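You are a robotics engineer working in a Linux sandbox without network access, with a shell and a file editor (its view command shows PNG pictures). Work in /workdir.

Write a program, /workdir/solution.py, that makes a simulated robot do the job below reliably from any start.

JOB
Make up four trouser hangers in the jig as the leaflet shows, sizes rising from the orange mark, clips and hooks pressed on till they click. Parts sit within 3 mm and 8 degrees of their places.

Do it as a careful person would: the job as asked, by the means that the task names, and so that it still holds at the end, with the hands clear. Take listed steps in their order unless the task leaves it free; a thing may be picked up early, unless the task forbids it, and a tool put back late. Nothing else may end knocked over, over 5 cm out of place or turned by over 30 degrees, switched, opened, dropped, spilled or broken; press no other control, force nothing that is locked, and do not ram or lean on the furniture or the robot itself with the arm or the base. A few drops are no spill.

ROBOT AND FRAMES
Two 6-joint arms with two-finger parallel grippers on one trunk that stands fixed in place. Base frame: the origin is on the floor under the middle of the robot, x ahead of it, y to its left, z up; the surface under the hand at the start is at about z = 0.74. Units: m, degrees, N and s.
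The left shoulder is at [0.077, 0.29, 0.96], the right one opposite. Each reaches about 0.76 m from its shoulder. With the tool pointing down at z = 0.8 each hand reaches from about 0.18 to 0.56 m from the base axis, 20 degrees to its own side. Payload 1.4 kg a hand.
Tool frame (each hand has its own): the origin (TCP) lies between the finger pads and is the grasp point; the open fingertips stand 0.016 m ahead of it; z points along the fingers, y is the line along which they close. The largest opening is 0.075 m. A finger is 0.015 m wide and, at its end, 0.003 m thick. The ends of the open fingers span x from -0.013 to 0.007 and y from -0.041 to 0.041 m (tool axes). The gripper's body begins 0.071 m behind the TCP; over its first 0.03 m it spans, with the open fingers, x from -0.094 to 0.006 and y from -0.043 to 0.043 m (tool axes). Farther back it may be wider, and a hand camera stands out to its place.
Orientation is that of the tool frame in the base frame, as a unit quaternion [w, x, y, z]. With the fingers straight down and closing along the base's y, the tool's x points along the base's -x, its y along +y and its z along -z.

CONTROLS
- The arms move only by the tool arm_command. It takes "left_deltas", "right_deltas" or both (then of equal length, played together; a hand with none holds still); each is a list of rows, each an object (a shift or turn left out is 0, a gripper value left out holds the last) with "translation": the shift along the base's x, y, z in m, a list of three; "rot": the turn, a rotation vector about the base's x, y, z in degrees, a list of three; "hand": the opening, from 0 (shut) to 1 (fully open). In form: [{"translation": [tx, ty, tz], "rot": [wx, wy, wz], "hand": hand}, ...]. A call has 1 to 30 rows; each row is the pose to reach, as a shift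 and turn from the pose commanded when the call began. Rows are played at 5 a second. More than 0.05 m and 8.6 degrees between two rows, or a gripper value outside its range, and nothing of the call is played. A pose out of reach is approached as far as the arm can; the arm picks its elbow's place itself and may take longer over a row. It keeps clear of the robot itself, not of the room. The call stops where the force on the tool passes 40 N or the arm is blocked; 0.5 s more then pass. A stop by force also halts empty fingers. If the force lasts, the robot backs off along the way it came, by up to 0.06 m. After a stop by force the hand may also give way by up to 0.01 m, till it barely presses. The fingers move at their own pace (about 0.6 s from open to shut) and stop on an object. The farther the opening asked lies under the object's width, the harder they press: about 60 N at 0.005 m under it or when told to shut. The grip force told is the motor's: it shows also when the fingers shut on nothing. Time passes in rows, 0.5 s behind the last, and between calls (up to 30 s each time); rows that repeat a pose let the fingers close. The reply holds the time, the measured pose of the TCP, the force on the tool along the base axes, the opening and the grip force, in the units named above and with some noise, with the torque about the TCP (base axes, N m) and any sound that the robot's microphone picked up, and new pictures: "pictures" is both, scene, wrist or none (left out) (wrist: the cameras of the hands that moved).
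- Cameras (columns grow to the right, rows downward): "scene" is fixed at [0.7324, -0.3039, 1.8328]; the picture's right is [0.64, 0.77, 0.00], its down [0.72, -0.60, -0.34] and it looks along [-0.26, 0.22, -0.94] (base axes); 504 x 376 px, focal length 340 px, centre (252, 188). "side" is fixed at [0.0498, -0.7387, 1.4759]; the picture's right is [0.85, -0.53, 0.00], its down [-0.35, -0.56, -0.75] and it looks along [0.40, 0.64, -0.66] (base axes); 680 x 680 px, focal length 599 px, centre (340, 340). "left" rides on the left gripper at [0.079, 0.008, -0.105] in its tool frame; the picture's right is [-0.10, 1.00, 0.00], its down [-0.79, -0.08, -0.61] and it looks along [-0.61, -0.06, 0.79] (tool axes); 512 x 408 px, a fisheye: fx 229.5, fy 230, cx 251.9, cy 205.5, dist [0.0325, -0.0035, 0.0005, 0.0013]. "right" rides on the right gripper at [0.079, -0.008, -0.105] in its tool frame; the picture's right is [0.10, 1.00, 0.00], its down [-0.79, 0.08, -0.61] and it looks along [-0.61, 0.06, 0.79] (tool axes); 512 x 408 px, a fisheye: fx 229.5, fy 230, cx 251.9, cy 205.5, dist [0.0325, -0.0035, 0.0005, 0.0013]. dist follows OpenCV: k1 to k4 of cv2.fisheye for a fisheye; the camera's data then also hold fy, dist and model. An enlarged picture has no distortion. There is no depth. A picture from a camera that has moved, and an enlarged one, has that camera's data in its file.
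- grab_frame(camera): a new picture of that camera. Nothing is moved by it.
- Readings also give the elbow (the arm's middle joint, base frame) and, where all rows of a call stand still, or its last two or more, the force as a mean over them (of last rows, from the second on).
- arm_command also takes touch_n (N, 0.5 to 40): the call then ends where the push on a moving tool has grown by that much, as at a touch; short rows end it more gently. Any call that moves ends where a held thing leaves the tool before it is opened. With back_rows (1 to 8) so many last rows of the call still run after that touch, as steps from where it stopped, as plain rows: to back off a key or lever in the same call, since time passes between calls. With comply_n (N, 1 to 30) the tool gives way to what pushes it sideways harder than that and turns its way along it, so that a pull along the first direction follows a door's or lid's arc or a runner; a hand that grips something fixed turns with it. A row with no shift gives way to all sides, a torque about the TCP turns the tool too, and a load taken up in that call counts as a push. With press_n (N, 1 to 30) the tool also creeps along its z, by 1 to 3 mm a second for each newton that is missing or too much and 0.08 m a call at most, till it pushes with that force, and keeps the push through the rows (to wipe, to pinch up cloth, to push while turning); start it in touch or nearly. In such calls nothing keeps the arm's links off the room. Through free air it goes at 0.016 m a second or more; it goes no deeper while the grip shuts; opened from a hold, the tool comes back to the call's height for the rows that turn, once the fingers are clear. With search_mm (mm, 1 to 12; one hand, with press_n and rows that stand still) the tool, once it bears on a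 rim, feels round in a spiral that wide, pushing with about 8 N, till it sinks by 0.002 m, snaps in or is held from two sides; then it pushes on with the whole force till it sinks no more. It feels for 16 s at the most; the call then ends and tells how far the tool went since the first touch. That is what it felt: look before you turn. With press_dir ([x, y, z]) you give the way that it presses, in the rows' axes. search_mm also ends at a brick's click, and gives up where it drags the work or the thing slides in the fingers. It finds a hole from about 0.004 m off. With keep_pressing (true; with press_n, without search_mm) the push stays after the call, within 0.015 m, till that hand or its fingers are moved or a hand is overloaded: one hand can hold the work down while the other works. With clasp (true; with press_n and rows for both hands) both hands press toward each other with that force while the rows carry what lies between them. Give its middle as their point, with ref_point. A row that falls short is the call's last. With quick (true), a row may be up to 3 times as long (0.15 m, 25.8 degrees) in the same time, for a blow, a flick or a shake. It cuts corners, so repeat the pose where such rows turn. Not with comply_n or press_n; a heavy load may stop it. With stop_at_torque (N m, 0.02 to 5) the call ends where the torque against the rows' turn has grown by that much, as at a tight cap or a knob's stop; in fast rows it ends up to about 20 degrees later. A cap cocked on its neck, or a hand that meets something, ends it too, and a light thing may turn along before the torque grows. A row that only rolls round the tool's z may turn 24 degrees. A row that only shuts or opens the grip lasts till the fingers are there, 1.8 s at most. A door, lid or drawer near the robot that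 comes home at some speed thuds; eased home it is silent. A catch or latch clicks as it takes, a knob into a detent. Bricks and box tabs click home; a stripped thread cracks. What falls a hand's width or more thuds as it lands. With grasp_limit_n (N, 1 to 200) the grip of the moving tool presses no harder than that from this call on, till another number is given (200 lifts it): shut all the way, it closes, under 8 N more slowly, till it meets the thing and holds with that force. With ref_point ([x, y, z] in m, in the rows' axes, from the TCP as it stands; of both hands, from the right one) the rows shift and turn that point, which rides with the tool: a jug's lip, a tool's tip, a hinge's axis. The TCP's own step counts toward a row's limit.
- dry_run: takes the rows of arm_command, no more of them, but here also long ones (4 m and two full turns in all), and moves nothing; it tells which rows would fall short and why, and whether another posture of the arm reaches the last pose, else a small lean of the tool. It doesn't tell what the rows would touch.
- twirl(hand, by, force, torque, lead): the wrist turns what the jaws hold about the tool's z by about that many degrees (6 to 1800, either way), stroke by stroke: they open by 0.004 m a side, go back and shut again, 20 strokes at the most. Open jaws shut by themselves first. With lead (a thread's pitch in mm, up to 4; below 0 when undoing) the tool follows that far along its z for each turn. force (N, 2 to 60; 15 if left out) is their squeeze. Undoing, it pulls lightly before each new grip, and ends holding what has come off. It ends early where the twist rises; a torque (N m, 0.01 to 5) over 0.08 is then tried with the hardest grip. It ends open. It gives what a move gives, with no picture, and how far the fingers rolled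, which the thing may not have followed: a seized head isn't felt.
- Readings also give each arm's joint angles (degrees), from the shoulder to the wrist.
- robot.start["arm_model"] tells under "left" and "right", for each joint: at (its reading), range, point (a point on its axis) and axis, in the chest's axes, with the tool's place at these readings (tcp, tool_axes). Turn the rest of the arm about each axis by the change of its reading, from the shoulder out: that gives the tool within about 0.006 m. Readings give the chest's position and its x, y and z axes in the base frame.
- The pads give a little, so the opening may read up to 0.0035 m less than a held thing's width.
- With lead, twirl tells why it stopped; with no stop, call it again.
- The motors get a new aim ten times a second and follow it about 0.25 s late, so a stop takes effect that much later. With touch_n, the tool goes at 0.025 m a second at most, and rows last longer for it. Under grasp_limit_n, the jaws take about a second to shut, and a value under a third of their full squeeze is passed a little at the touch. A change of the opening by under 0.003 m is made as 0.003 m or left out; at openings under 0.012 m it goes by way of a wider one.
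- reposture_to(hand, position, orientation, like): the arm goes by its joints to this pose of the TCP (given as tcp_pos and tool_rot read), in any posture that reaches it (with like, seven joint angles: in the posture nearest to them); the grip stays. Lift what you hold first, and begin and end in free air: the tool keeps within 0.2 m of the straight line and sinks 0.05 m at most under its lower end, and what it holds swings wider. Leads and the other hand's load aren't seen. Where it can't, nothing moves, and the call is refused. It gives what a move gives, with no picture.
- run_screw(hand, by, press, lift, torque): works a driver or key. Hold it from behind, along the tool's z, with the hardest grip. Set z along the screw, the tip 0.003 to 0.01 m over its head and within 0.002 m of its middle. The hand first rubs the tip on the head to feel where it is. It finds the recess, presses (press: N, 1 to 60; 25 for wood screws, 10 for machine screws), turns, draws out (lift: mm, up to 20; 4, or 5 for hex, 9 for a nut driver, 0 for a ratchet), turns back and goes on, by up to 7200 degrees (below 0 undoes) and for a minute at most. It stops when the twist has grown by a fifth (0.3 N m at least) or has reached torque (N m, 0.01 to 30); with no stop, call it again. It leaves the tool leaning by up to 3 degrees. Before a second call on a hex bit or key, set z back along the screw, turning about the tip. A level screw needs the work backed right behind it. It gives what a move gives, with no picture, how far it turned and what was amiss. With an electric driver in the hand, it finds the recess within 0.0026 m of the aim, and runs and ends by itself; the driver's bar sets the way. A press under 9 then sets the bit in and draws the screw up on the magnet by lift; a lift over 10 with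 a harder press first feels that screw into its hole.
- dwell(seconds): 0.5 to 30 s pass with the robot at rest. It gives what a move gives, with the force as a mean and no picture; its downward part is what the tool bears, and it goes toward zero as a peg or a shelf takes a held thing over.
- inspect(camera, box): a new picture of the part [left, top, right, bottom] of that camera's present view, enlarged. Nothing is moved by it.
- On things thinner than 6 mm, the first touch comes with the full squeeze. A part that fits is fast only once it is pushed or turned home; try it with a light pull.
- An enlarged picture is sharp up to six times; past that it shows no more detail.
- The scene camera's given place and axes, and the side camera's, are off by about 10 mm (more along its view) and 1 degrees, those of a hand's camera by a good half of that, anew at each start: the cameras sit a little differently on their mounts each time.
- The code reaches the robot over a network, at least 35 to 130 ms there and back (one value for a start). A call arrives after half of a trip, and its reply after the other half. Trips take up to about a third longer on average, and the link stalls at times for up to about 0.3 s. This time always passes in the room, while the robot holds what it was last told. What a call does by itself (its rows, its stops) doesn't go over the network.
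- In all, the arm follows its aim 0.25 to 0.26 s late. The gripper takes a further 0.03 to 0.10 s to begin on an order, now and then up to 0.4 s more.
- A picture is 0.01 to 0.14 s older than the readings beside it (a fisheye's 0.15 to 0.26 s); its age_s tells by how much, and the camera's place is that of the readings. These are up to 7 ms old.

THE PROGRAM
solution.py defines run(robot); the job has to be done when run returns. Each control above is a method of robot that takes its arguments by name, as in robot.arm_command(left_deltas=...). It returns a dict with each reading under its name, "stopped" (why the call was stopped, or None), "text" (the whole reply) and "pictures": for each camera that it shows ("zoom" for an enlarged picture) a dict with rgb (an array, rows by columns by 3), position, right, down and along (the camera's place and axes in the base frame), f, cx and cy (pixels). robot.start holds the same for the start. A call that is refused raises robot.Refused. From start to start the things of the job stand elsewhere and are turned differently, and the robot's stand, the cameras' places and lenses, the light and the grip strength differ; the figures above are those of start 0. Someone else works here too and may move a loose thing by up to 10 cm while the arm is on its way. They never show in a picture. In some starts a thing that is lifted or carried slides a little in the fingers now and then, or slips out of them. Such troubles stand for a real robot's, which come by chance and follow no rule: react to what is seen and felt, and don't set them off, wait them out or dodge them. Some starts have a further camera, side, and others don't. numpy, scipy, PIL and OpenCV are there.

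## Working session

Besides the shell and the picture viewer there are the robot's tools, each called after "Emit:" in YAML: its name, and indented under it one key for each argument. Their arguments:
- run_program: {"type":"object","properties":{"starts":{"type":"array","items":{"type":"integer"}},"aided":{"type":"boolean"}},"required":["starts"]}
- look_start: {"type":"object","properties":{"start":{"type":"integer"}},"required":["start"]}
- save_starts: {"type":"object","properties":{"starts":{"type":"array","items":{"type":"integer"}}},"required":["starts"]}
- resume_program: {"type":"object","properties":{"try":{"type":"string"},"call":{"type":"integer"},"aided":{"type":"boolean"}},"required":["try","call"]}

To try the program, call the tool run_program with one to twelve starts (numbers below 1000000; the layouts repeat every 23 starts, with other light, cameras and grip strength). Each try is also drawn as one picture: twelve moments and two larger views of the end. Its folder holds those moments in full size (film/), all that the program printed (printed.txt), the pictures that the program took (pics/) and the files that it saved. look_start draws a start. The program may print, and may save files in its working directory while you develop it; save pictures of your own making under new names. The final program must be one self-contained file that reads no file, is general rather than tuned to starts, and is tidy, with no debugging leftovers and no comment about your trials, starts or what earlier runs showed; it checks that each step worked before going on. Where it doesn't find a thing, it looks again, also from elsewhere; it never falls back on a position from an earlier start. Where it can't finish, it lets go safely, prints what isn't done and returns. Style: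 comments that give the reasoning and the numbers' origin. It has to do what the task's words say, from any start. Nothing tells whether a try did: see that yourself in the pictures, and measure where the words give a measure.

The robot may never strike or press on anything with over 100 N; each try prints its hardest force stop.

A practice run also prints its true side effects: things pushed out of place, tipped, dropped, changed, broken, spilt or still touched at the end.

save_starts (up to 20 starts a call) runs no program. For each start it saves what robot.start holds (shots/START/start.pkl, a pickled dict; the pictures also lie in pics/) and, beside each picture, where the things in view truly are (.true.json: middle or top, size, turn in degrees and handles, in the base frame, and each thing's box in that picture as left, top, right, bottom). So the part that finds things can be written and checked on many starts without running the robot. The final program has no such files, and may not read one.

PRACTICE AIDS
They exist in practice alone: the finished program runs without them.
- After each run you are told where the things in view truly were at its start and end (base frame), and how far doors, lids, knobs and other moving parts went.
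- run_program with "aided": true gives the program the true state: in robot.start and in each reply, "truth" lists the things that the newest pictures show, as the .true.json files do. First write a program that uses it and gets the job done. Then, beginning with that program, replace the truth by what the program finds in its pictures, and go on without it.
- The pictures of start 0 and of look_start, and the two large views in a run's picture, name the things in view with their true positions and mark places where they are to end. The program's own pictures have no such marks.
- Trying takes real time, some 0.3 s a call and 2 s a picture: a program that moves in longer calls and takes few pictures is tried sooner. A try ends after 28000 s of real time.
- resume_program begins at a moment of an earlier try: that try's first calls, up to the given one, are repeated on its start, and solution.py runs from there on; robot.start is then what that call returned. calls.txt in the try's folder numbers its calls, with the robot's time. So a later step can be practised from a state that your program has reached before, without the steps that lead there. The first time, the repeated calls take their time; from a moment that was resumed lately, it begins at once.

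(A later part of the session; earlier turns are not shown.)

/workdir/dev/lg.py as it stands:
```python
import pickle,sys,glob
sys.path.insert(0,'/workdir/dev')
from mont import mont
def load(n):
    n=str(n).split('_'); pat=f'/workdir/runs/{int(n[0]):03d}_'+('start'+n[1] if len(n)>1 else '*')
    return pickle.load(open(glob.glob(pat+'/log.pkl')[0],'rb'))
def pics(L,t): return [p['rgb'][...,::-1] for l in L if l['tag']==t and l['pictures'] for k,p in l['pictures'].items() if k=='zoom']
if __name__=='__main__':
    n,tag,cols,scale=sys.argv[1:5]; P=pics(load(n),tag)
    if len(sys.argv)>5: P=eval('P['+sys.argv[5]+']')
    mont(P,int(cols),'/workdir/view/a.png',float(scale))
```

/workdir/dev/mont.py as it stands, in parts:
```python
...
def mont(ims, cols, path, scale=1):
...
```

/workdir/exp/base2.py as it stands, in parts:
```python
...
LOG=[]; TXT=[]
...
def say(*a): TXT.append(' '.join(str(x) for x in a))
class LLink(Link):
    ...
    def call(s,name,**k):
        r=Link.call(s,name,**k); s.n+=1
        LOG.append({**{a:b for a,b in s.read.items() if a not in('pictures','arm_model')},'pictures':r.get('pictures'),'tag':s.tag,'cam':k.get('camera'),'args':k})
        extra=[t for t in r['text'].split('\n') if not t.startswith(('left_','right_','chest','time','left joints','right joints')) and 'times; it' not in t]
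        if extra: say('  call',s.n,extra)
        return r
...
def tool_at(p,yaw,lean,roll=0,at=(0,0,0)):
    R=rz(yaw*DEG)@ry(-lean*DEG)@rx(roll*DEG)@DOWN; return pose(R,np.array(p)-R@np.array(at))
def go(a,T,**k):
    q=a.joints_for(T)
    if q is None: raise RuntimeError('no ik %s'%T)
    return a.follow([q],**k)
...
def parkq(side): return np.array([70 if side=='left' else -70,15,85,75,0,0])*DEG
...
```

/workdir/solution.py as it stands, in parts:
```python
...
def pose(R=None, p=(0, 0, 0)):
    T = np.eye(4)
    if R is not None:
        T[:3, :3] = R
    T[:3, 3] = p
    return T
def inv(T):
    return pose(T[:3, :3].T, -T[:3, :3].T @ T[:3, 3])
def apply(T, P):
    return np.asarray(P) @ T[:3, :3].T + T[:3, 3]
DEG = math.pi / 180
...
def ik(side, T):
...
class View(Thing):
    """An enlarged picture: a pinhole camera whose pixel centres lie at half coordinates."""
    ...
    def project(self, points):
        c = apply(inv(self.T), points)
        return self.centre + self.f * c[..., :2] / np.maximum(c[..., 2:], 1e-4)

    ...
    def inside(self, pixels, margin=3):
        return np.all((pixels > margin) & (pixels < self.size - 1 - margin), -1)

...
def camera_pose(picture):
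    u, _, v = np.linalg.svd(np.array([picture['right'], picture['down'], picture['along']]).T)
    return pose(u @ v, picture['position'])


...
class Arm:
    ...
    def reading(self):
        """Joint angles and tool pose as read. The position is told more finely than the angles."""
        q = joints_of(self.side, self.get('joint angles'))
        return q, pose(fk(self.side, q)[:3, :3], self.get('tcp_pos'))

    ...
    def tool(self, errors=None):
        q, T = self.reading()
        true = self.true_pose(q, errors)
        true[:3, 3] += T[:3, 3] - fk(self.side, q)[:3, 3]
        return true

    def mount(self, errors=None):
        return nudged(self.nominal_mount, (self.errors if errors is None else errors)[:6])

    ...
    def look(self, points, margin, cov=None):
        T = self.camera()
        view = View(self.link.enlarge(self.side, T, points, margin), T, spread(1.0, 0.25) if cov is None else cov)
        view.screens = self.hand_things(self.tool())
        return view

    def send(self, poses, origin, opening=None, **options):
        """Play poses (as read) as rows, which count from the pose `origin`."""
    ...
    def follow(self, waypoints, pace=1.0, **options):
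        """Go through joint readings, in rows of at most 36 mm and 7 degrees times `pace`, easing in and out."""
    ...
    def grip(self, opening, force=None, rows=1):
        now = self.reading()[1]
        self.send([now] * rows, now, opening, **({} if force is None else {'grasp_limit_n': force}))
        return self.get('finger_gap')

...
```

View /workdir/view/a.png

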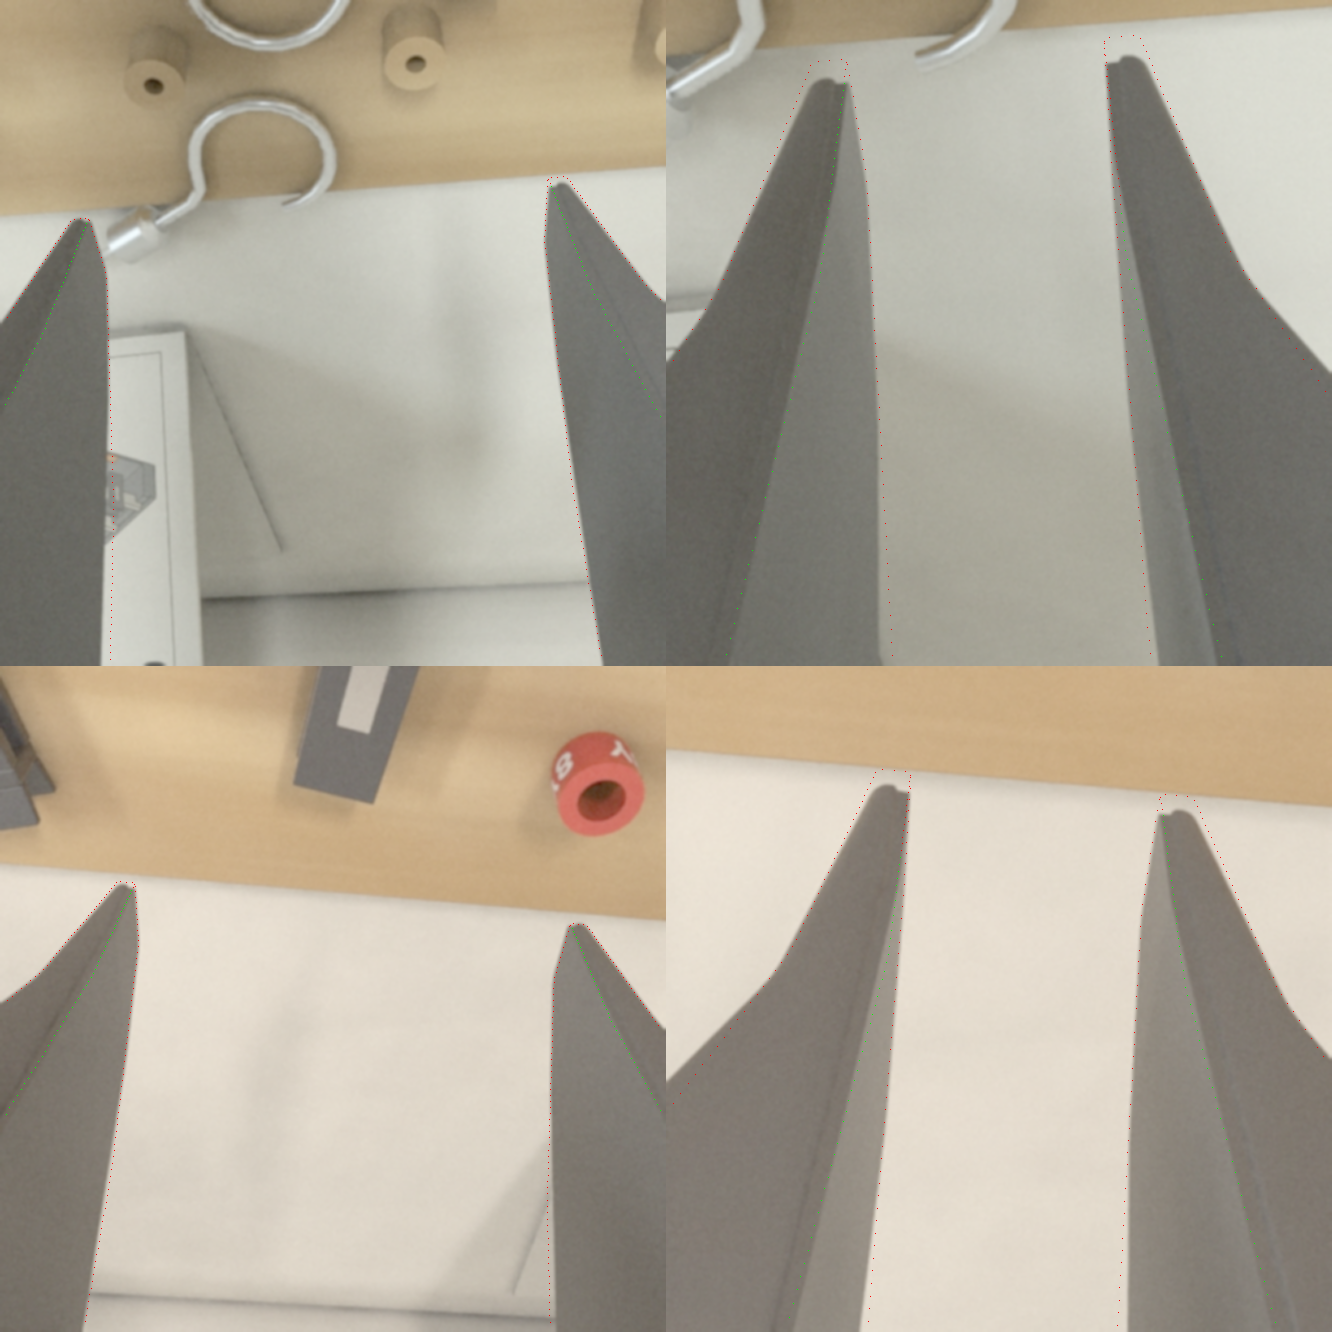

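```bash
cd /workdir && cat > exp/e6.py <<'E'
def main(robot):
    link=LLink(robot); link.tag='fing'; link.lenses=robot.start['pictures']
    LOG.append({'tag':'start','pictures':robot.start['pictures']})
    A={s:Arm(link,s) for s in('left','right')}
    for s,a in A.items():
        for o in(.07,.03,.008):
            a.grip(o,rows=3); v=a.look(apply(a.tool(),[[0,-o/2-.008,.016],[0,o/2+.008,.016],[0,0,-.03]]),.012); LOG[-1]['mount']=a.mount()
    link.tag='other'
    for s,g in(('left',1),('right',-1)): go(A[s],tool_at([.35,g*.1,.95],-g*45,10),opening=.05)
    for p,yaw in(((.35,-.01,.92),0),((.35,-.01,.92),45)):
        go(A['right'],tool_at(p,yaw,0),opening=.02); go(A['left'],tool_at([.35,.09,.93],-90,45)); A['left'].send([np.eye(4)],np.eye(4))
        v=A['left'].look(apply(A['right'].tool(),[[0,0,0]]),.05); LOG[-1]['rel']=inv(A['right'].tool())@v.T
    for s,g in(('left',1),('right',-1)): go(A[s],tool_at([.33,g*.15,1.0],0,0),opening=.05)
    link.tag='survey'
    for s in A: A[s].follow([parkq(s)])
    link.call('grab_frame',camera='scene')
    p=link.lenses['scene']; v=View(p,camera_pose(p))
    P=np.array([(x,y,.745) for x in np.arange(.13,.8,.01) for y in np.arange(-.6,.61,.01)]); u=v.project(P); u=u[v.inside(u,0)]
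    w=int(.36*p['f']/np.linalg.norm(v.T[:3,3]-[.45,0,.75])); h=w*3//4; lo=u.min(0).astype(int)
    for i,j in np.unique(((u-lo)//[w,h]).astype(int),axis=0):
        x,y=min(lo[0]+i*w,504-w),min(lo[1]+j*h,376-h)
        link.call('inspect',camera='scene',box=[int(x),int(y),int(x+w),int(y+h)])
E
cat src/{kin,fit,parts,arm}.py exp/base2.py exp/e6.py > solution.py
```

```text
(no output)
```

Emit:
run_program:
  starts: [0,1]

```text
start 0: the program ran to its end; ended at 36 s after 43 calls; force stops 0; side effects: none; picture: runs/009_start0/film.png
truly, at the start (base frame, m): hanger bar middle [0.385, 0.255, 0.768], turned -90.0 degrees; yellow size marker middle [0.651, -0.236, 0.757], turned 93.0 degrees; hanger bar middle [0.437, 0.255, 0.768], turned -90.0 degrees; green size marker middle [0.318, -0.187, 0.75], turned 100.0 degrees; hanger bar middle [0.489, 0.255, 0.768], turned -90.0 degrees; blue size marker middle [0.564, -0.311, 0.757], turned -67.0 degrees; hanger bar middle [0.348, 0.313, 0.768], turned 91.0 degrees; red size marker middle [0.679, -0.193, 0.757], turned -35.0 degrees; trouser clip middle [0.53, -0.216, 0.758], turned -116.0 degrees; trouser clip middle [0.651, -0.463, 0.757], turned -43.0 degrees; swivel hook middle [0.609, 0.203, 0.755], turned -144.0 degrees; trouser clip middle [0.331, -0.029, 0.755], turned 53.0 degrees; trouser clip middle [0.52, -0.341, 0.758], turned -49.0 degrees; swivel hook middle [0.349, 0.099, 0.755], turned -13.0 degrees; trouser clip middle [0.417, -0.46, 0.757], turned -170.0 degrees; trouser clip middle [0.439, -0.319, 0.758], turned 173.0 degrees
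truly, at the end (base frame, m): hanger bar middle [0.385, 0.255, 0.768], turned -90.0 degrees; yellow size marker middle [0.651, -0.236, 0.757], turned 93.0 degrees; hanger bar middle [0.437, 0.255, 0.768], turned -90.0 degrees; green size marker middle [0.318, -0.187, 0.75], turned 100.0 degrees; hanger bar middle [0.489, 0.255, 0.768], turned -90.0 degrees; blue size marker middle [0.564, -0.311, 0.757], turned -67.0 degrees; hanger bar middle [0.348, 0.313, 0.768], turned 91.0 degrees; red size marker middle [0.679, -0.193, 0.757], turned -35.0 degrees; trouser clip middle [0.53, -0.216, 0.758], turned -116.0 degrees; trouser clip middle [0.651, -0.463, 0.757], turned -43.0 degrees; swivel hook middle [0.609, 0.203, 0.755], turned -144.0 degrees; trouser clip middle [0.331, -0.029, 0.755], turned 53.0 degrees; trouser clip middle [0.52, -0.341, 0.758], turned -49.0 degrees; swivel hook middle [0.349, 0.099, 0.755], turned -13.0 degrees; trouser clip middle [0.417, -0.46, 0.757], turned -170.0 degrees; trouser clip middle [0.439, -0.319, 0.758], turned 173.0 degrees

start 1: the program ran to its end; ended at 38 s after 40 calls; force stops 0; side effects: none; picture: runs/009_start1/film.png
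truly, at the start (base frame, m): hanger bar middle [0.404, 0.458, 0.768], turned -91.0 degrees; yellow size marker middle [0.564, -0.175, 0.757], turned -172.0 degrees; hanger bar middle [0.72, 0.34, 0.75], turned -92.0 degrees; green size marker middle [0.37, 0.017, 0.757], turned 178.0 degrees; hanger bar middle [0.489, 0.405, 0.768], turned -90.0 degrees; blue size marker middle [0.531, -0.113, 0.757], turned -173.0 degrees; hanger bar middle [0.541, 0.405, 0.768], turned -90.0 degrees; red size marker middle [0.644, -0.201, 0.757], turned 48.0 degrees; trouser clip middle [0.461, -0.239, 0.758], turned -59.0 degrees; trouser clip middle [0.664, -0.131, 0.757], turned 70.0 degrees; swivel hook middle [0.339, 0.488, 0.752], turned -95.0 degrees; trouser clip middle [0.354, -0.126, 0.758], turned 33.0 degrees; trouser clip middle [0.664, -0.304, 0.757], turned -39.0 degrees; swivel hook middle [0.671, 0.501, 0.751], turned -46.0 degrees; trouser clip middle [0.324, -0.061, 0.749], turned -175.0 degrees; trouser clip middle [0.348, -0.23, 0.757], turned -131.0 degrees
truly, at the end (base frame, m): hanger bar middle [0.404, 0.458, 0.768], turned -91.0 degrees; yellow size marker middle [0.564, -0.175, 0.757], turned -172.0 degrees; hanger bar middle [0.72, 0.34, 0.75], turned -92.0 degrees; green size marker middle [0.37, 0.017, 0.757], turned 178.0 degrees; hanger bar middle [0.489, 0.405, 0.768], turned -90.0 degrees; blue size marker middle [0.531, -0.113, 0.757], turned -173.0 degrees; hanger bar middle [0.541, 0.405, 0.768], turned -90.0 degrees; red size marker middle [0.644, -0.201, 0.757], turned 48.0 degrees; trouser clip middle [0.461, -0.239, 0.758], turned -59.0 degrees; trouser clip middle [0.664, -0.131, 0.757], turned 70.0 degrees; swivel hook middle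 [0.339, 0.488, 0.752], turned -95.0 degrees; trouser clip middle [0.354, -0.126, 0.758], turned 33.0 degrees; trouser clip middle [0.664, -0.304, 0.757], turned -39.0 degrees; swivel hook middle [0.671, 0.501, 0.751], turned -46.0 degrees; trouser clip middle [0.324, -0.061, 0.749], turned -175.0 degrees; trouser clip middle [0.348, -0.23, 0.757], turned -131.0 degrees
```

```bash
cd /workdir && cat runs/009_*/out.txt | cut -c1-250 | head -20; cat > /tmp/a.py <<'E'
exec(open('/workdir/dev/pre.py').read())
L=load('9_1')
P=pics(L,'survey'); print([p.shape for p in P])
mont(pics(L,'other')+P[:10],4,'view/a.png',.62)
E
python3 /tmp/a.py
```

```text
  call 15 ['right hand out of reach, approached as far as the arm can: row 4 (row 4: the arm would meet the other arm; short by 0.009 m and 4.0 degrees)']
  call 23 ['left hand out of reach, approached as far as the arm can: row 14 (row 14: the arm would meet the other arm; short by 0.005 m and 5.0 degrees)']
  call 27 ['taken']
  call 15 ['right hand out of reach, approached as far as the arm can: row 4 (row 4: the arm would meet the other arm; short by 0.011 m and 6.0 degrees)']
  call 23 ['left hand out of reach, approached as far as the arm can: row 12 (row 12: the arm would meet the other arm; short by 0.008 m and 8.0 degrees)']
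  call 27 ['taken']
[(376, 504, 3), (376, 504, 3), (376, 504, 3), (376, 504, 3), (376, 504, 3), (376, 504, 3), (376, 504, 3), (376, 504, 3), (376, 504, 3), (376, 504, 3), (376, 504, 3), (376, 504, 3), (376, 504, 3)]
```

View /workdir/view/a.png

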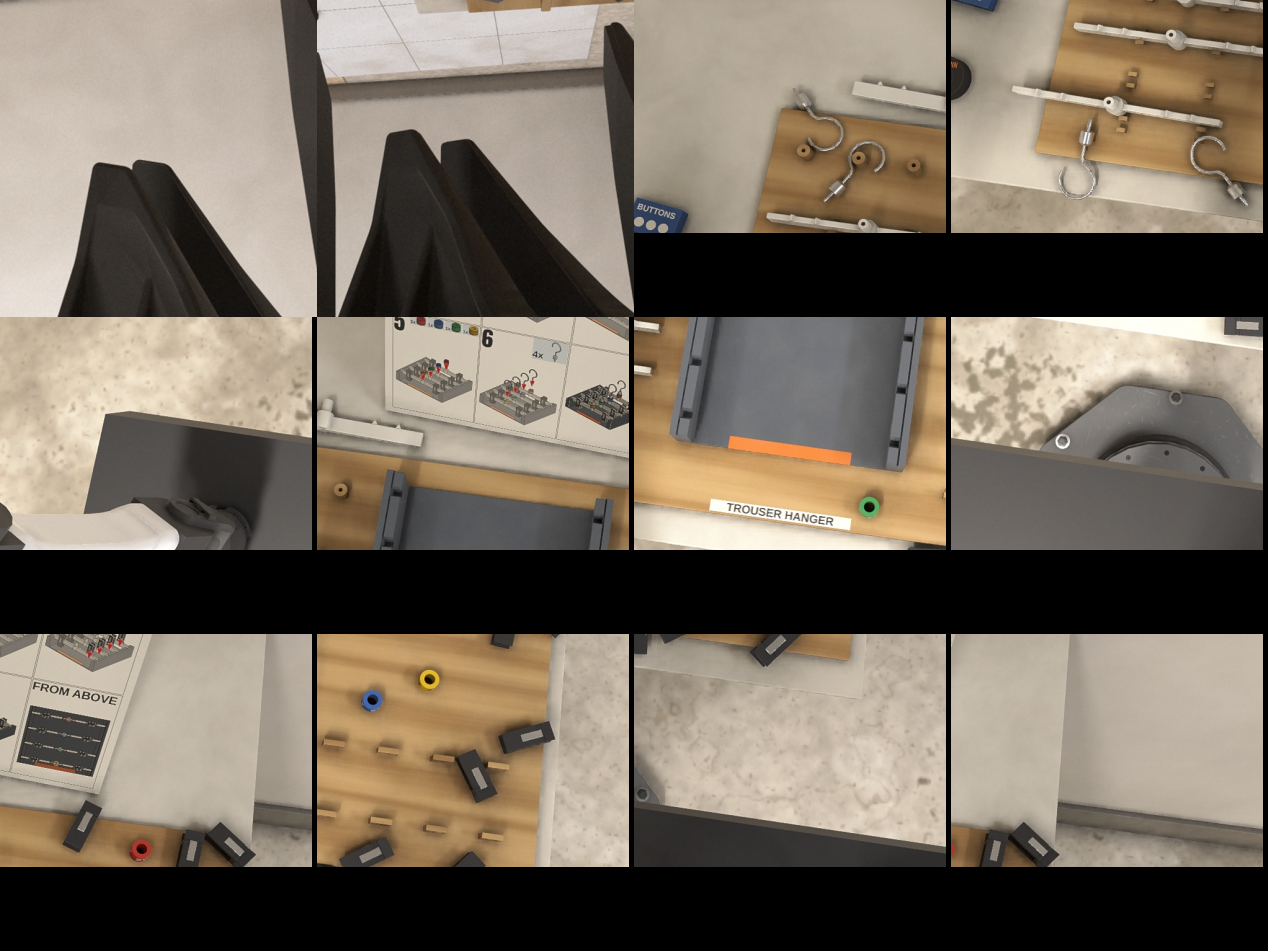

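```bash
cd /workdir && cat > exp/e7.py <<'E'
def main(robot):
    link=LLink(robot); link.tag='p'; link.lenses=robot.start['pictures']
    A={s:Arm(link,s) for s in('left','right')}; L,R=A['left'],A['right']
    for s,g in(('left',1),('right',-1)): go(A[s],tool_at([.36,g*.06,.93],-g*70,55),opening=.02)
    def probe(name,TL,TR,d):
        go(R,pose(None,(0,-.04,0))@TR); go(L,TL); go(R,TR)
        now=R.reading()[1]
        r=robot.dry_run(right_deltas=[{'translation':(np.array(d)*.002*k).tolist()} for k in range(1,31)])
        say(name,r['text'][:600])
    probe('tip to tip',tool_at([.36,0,.93],-90,60,at=(7,0,16)),tool_at([.36,-.06,.93],90,60,at=(7,0,16)),(0,1,0))
    probe('tips 90',tool_at([.3,0,.95],-90,90,at=(0,0,16)),tool_at([.3,-.05,.95],90,90,at=(0,0,16)),(0,1,0))
    R.grip(.05,rows=3)
    probe('tips 90 wide',tool_at([.3,0,.95],-90,90,at=(0,0,16)),tool_at([.3,-.02,.95],90,90,at=(0,0,16)),(0,1,0))
    R.grip(.036,rows=3)
    probe('tips 90 36',tool_at([.3,0,.95],-90,90,at=(0,0,16)),tool_at([.3,-.02,.95],90,90,at=(0,0,16)),(0,1,0))
E
cat src/{kin,fit,parts,arm}.py exp/base2.py exp/e7.py > solution.py
```

```text
(no output)
```

Emit:
run_program:
  starts: [0]
  aided: true

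```text
start 0: the program ran to its end; ended at 7 s after 2 calls; force stops 0; side effects: none; picture: runs/010_start0/film.png
truly, at the start (base frame, m): hanger bar middle [0.385, 0.255, 0.768], turned -90.0 degrees; yellow size marker middle [0.651, -0.236, 0.757], turned 93.0 degrees; hanger bar middle [0.437, 0.255, 0.768], turned -90.0 degrees; green size marker middle [0.318, -0.187, 0.75], turned 100.0 degrees; hanger bar middle [0.489, 0.255, 0.768], turned -90.0 degrees; blue size marker middle [0.564, -0.311, 0.757], turned -67.0 degrees; hanger bar middle [0.348, 0.313, 0.768], turned 91.0 degrees; red size marker middle [0.679, -0.193, 0.757], turned -35.0 degrees; trouser clip middle [0.53, -0.216, 0.758], turned -116.0 degrees; trouser clip middle [0.651, -0.463, 0.757], turned -43.0 degrees; swivel hook middle [0.609, 0.203, 0.755], turned -144.0 degrees; trouser clip middle [0.331, -0.029, 0.755], turned 53.0 degrees; trouser clip middle [0.52, -0.341, 0.758], turned -49.0 degrees; swivel hook middle [0.349, 0.099, 0.755], turned -13.0 degrees; trouser clip middle [0.417, -0.46, 0.757], turned -170.0 degrees; trouser clip middle [0.439, -0.319, 0.758], turned 173.0 degrees
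truly, at the end (base frame, m): hanger bar middle [0.385, 0.255, 0.768], turned -90.0 degrees; yellow size marker middle [0.651, -0.236, 0.757], turned 93.0 degrees; hanger bar middle [0.437, 0.255, 0.768], turned -90.0 degrees; green size marker middle [0.318, -0.187, 0.75], turned 100.0 degrees; hanger bar middle [0.489, 0.255, 0.768], turned -90.0 degrees; blue size marker middle [0.564, -0.311, 0.757], turned -67.0 degrees; hanger bar middle [0.348, 0.313, 0.768], turned 91.0 degrees; red size marker middle [0.679, -0.193, 0.757], turned -35.0 degrees; trouser clip middle [0.53, -0.216, 0.758], turned -116.0 degrees; trouser clip middle [0.651, -0.463, 0.757], turned -43.0 degrees; swivel hook middle [0.609, 0.203, 0.755], turned -144.0 degrees; trouser clip middle [0.331, -0.029, 0.755], turned 53.0 degrees; trouser clip middle [0.52, -0.341, 0.758], turned -49.0 degrees; swivel hook middle [0.349, 0.099, 0.755], turned -13.0 degrees; trouser clip middle [0.417, -0.46, 0.757], turned -170.0 degrees; trouser clip middle [0.439, -0.319, 0.758], turned 173.0 degrees
```

```bash
cd /workdir && cat runs/010_*/out.txt | cut -c1-700
```

```text
Traceback (most recent call last):
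  File "solution.py", line 622, in run
    try: main(robot)
         ~~~~^^^^^^^
  File "solution.py", line 634, in main
    probe('tip to tip',tool_at([.36,0,.93],-90,60,at=(7,0,16)),tool_at([.36,-.06,.93],90,60,at=(7,0,16)),(0,1,0))
    ~~~~~^^^^^^^^^^^^^^^^^^^^^^^^^^^^^^^^^^^^^^^^^^^^^^^^^^^^^^^^^^^^^^^^^^^^^^^^^^^^^^^^^^^^^^^^^^^^^^^^^^^^^^^^
  File "solution.py", line 630, in probe
    go(R,pose(None,(0,-.04,0))@TR); go(L,TL); go(R,TR)
    ~~^^^^^^^^^^^^^^^^^^^^^^^^^^^^
  File "solution.py", line 594, in go
    if q is None: raise RuntimeError('no ik %s'%T)
                  ^^^^^^^^^^^^^^^^^^^^^^^^^^^^^^^^
RuntimeError: no ik [[ -0.    -1.     0.     0.36]
 [ -0.5    0.     0.87 -10.46]
 [ -0.87   0.    -0.5   14.99]
 [  0.     0.     0.     1.  ]]
```

```bash
cd /workdir && sed -i 's/at=(7,0,16)/at=(.007,0,.016)/g; s/at=(0,0,16)/at=(0,0,.016)/g; s/\[\.3,0,\.95\]/[.36,0,.97]/g; s/\[\.3,-\.05,\.95\]/[.36,-.05,.97]/g; s/\[\.3,-\.02,\.95\]/[.36,-.02,.97]/g' exp/e7.py && cat src/{kin,fit,parts,arm}.py exp/base2.py exp/e7.py > solution.py && python3 -c "
exec(open('solution.py').read())
for s,T in (('left',tool_at([.36,0,.93],-90,60,at=(.007,0,.016))),('right',tool_at([.36,-.1,.93],90,60,at=(.007,0,.016))),('left',tool_at([.36,0,.97],-90,90,at=(0,0,.016))),('right',tool_at([.36,-.09,.97],90,90,at=(0,0,.016)))):
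    q=ik(s,T); print(None if q is None else q/DEG)
"
```

```text
[-29.19   9.53 117.22  13.06  49.11  41.82]
[ 12.7    5.42 118.85  34.89 -57.65 -65.73]
[-21.42  16.25 139.77 -66.02  68.58   0.  ]
[  5.28  12.74 144.8  -67.54 -84.72  -0.  ]
```

Emit:
run_program:
  starts: [0]
  aided: true

```text
start 0: the program ran to its end; ended at 27 s after 20 calls; force stops 0; side effects: none; picture: runs/011_start0/film.png
truly, at the start (base frame, m): hanger bar middle [0.385, 0.255, 0.768], turned -90.0 degrees; yellow size marker middle [0.651, -0.236, 0.757], turned 93.0 degrees; hanger bar middle [0.437, 0.255, 0.768], turned -90.0 degrees; green size marker middle [0.318, -0.187, 0.75], turned 100.0 degrees; hanger bar middle [0.489, 0.255, 0.768], turned -90.0 degrees; blue size marker middle [0.564, -0.311, 0.757], turned -67.0 degrees; hanger bar middle [0.348, 0.313, 0.768], turned 91.0 degrees; red size marker middle [0.679, -0.193, 0.757], turned -35.0 degrees; trouser clip middle [0.53, -0.216, 0.758], turned -116.0 degrees; trouser clip middle [0.651, -0.463, 0.757], turned -43.0 degrees; swivel hook middle [0.609, 0.203, 0.755], turned -144.0 degrees; trouser clip middle [0.331, -0.029, 0.755], turned 53.0 degrees; trouser clip middle [0.52, -0.341, 0.758], turned -49.0 degrees; swivel hook middle [0.349, 0.099, 0.755], turned -13.0 degrees; trouser clip middle [0.417, -0.46, 0.757], turned -170.0 degrees; trouser clip middle [0.439, -0.319, 0.758], turned 173.0 degrees
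truly, at the end (base frame, m): hanger bar middle [0.385, 0.255, 0.768], turned -90.0 degrees; yellow size marker middle [0.651, -0.236, 0.757], turned 93.0 degrees; hanger bar middle [0.437, 0.255, 0.768], turned -90.0 degrees; green size marker middle [0.318, -0.187, 0.75], turned 100.0 degrees; hanger bar middle [0.489, 0.255, 0.768], turned -90.0 degrees; blue size marker middle [0.564, -0.311, 0.757], turned -67.0 degrees; hanger bar middle [0.348, 0.313, 0.768], turned 91.0 degrees; red size marker middle [0.679, -0.193, 0.757], turned -35.0 degrees; trouser clip middle [0.53, -0.216, 0.758], turned -116.0 degrees; trouser clip middle [0.651, -0.463, 0.757], turned -43.0 degrees; swivel hook middle [0.609, 0.203, 0.755], turned -144.0 degrees; trouser clip middle [0.331, -0.029, 0.755], turned 53.0 degrees; trouser clip middle [0.52, -0.341, 0.758], turned -49.0 degrees; swivel hook middle [0.349, 0.099, 0.755], turned -13.0 degrees; trouser clip middle [0.417, -0.46, 0.757], turned -170.0 degrees; trouser clip middle [0.439, -0.319, 0.758], turned 173.0 degrees
```

```bash
cd /workdir && cat $(ls -d runs/* | tail -1)/out.txt | cut -c1-700
```

```text
tip to tip every row is in reach
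tips 90 every row is in reach
tips 90 wide every row is in reach
tips 90 36 every row is in reach
```

```bash
cd /workdir
python3 - <<'E'
s=open('exp/e6.py').read()
a=s.index("    link.tag='other'"); b=s.index("    link.tag='survey'")
open('exp/e6.py','w').write(s[:a]+s[b:])
E
cat src/{kin,fit,parts,arm}.py exp/base2.py exp/e6.py > solution.py
```

```text
(no output)
```

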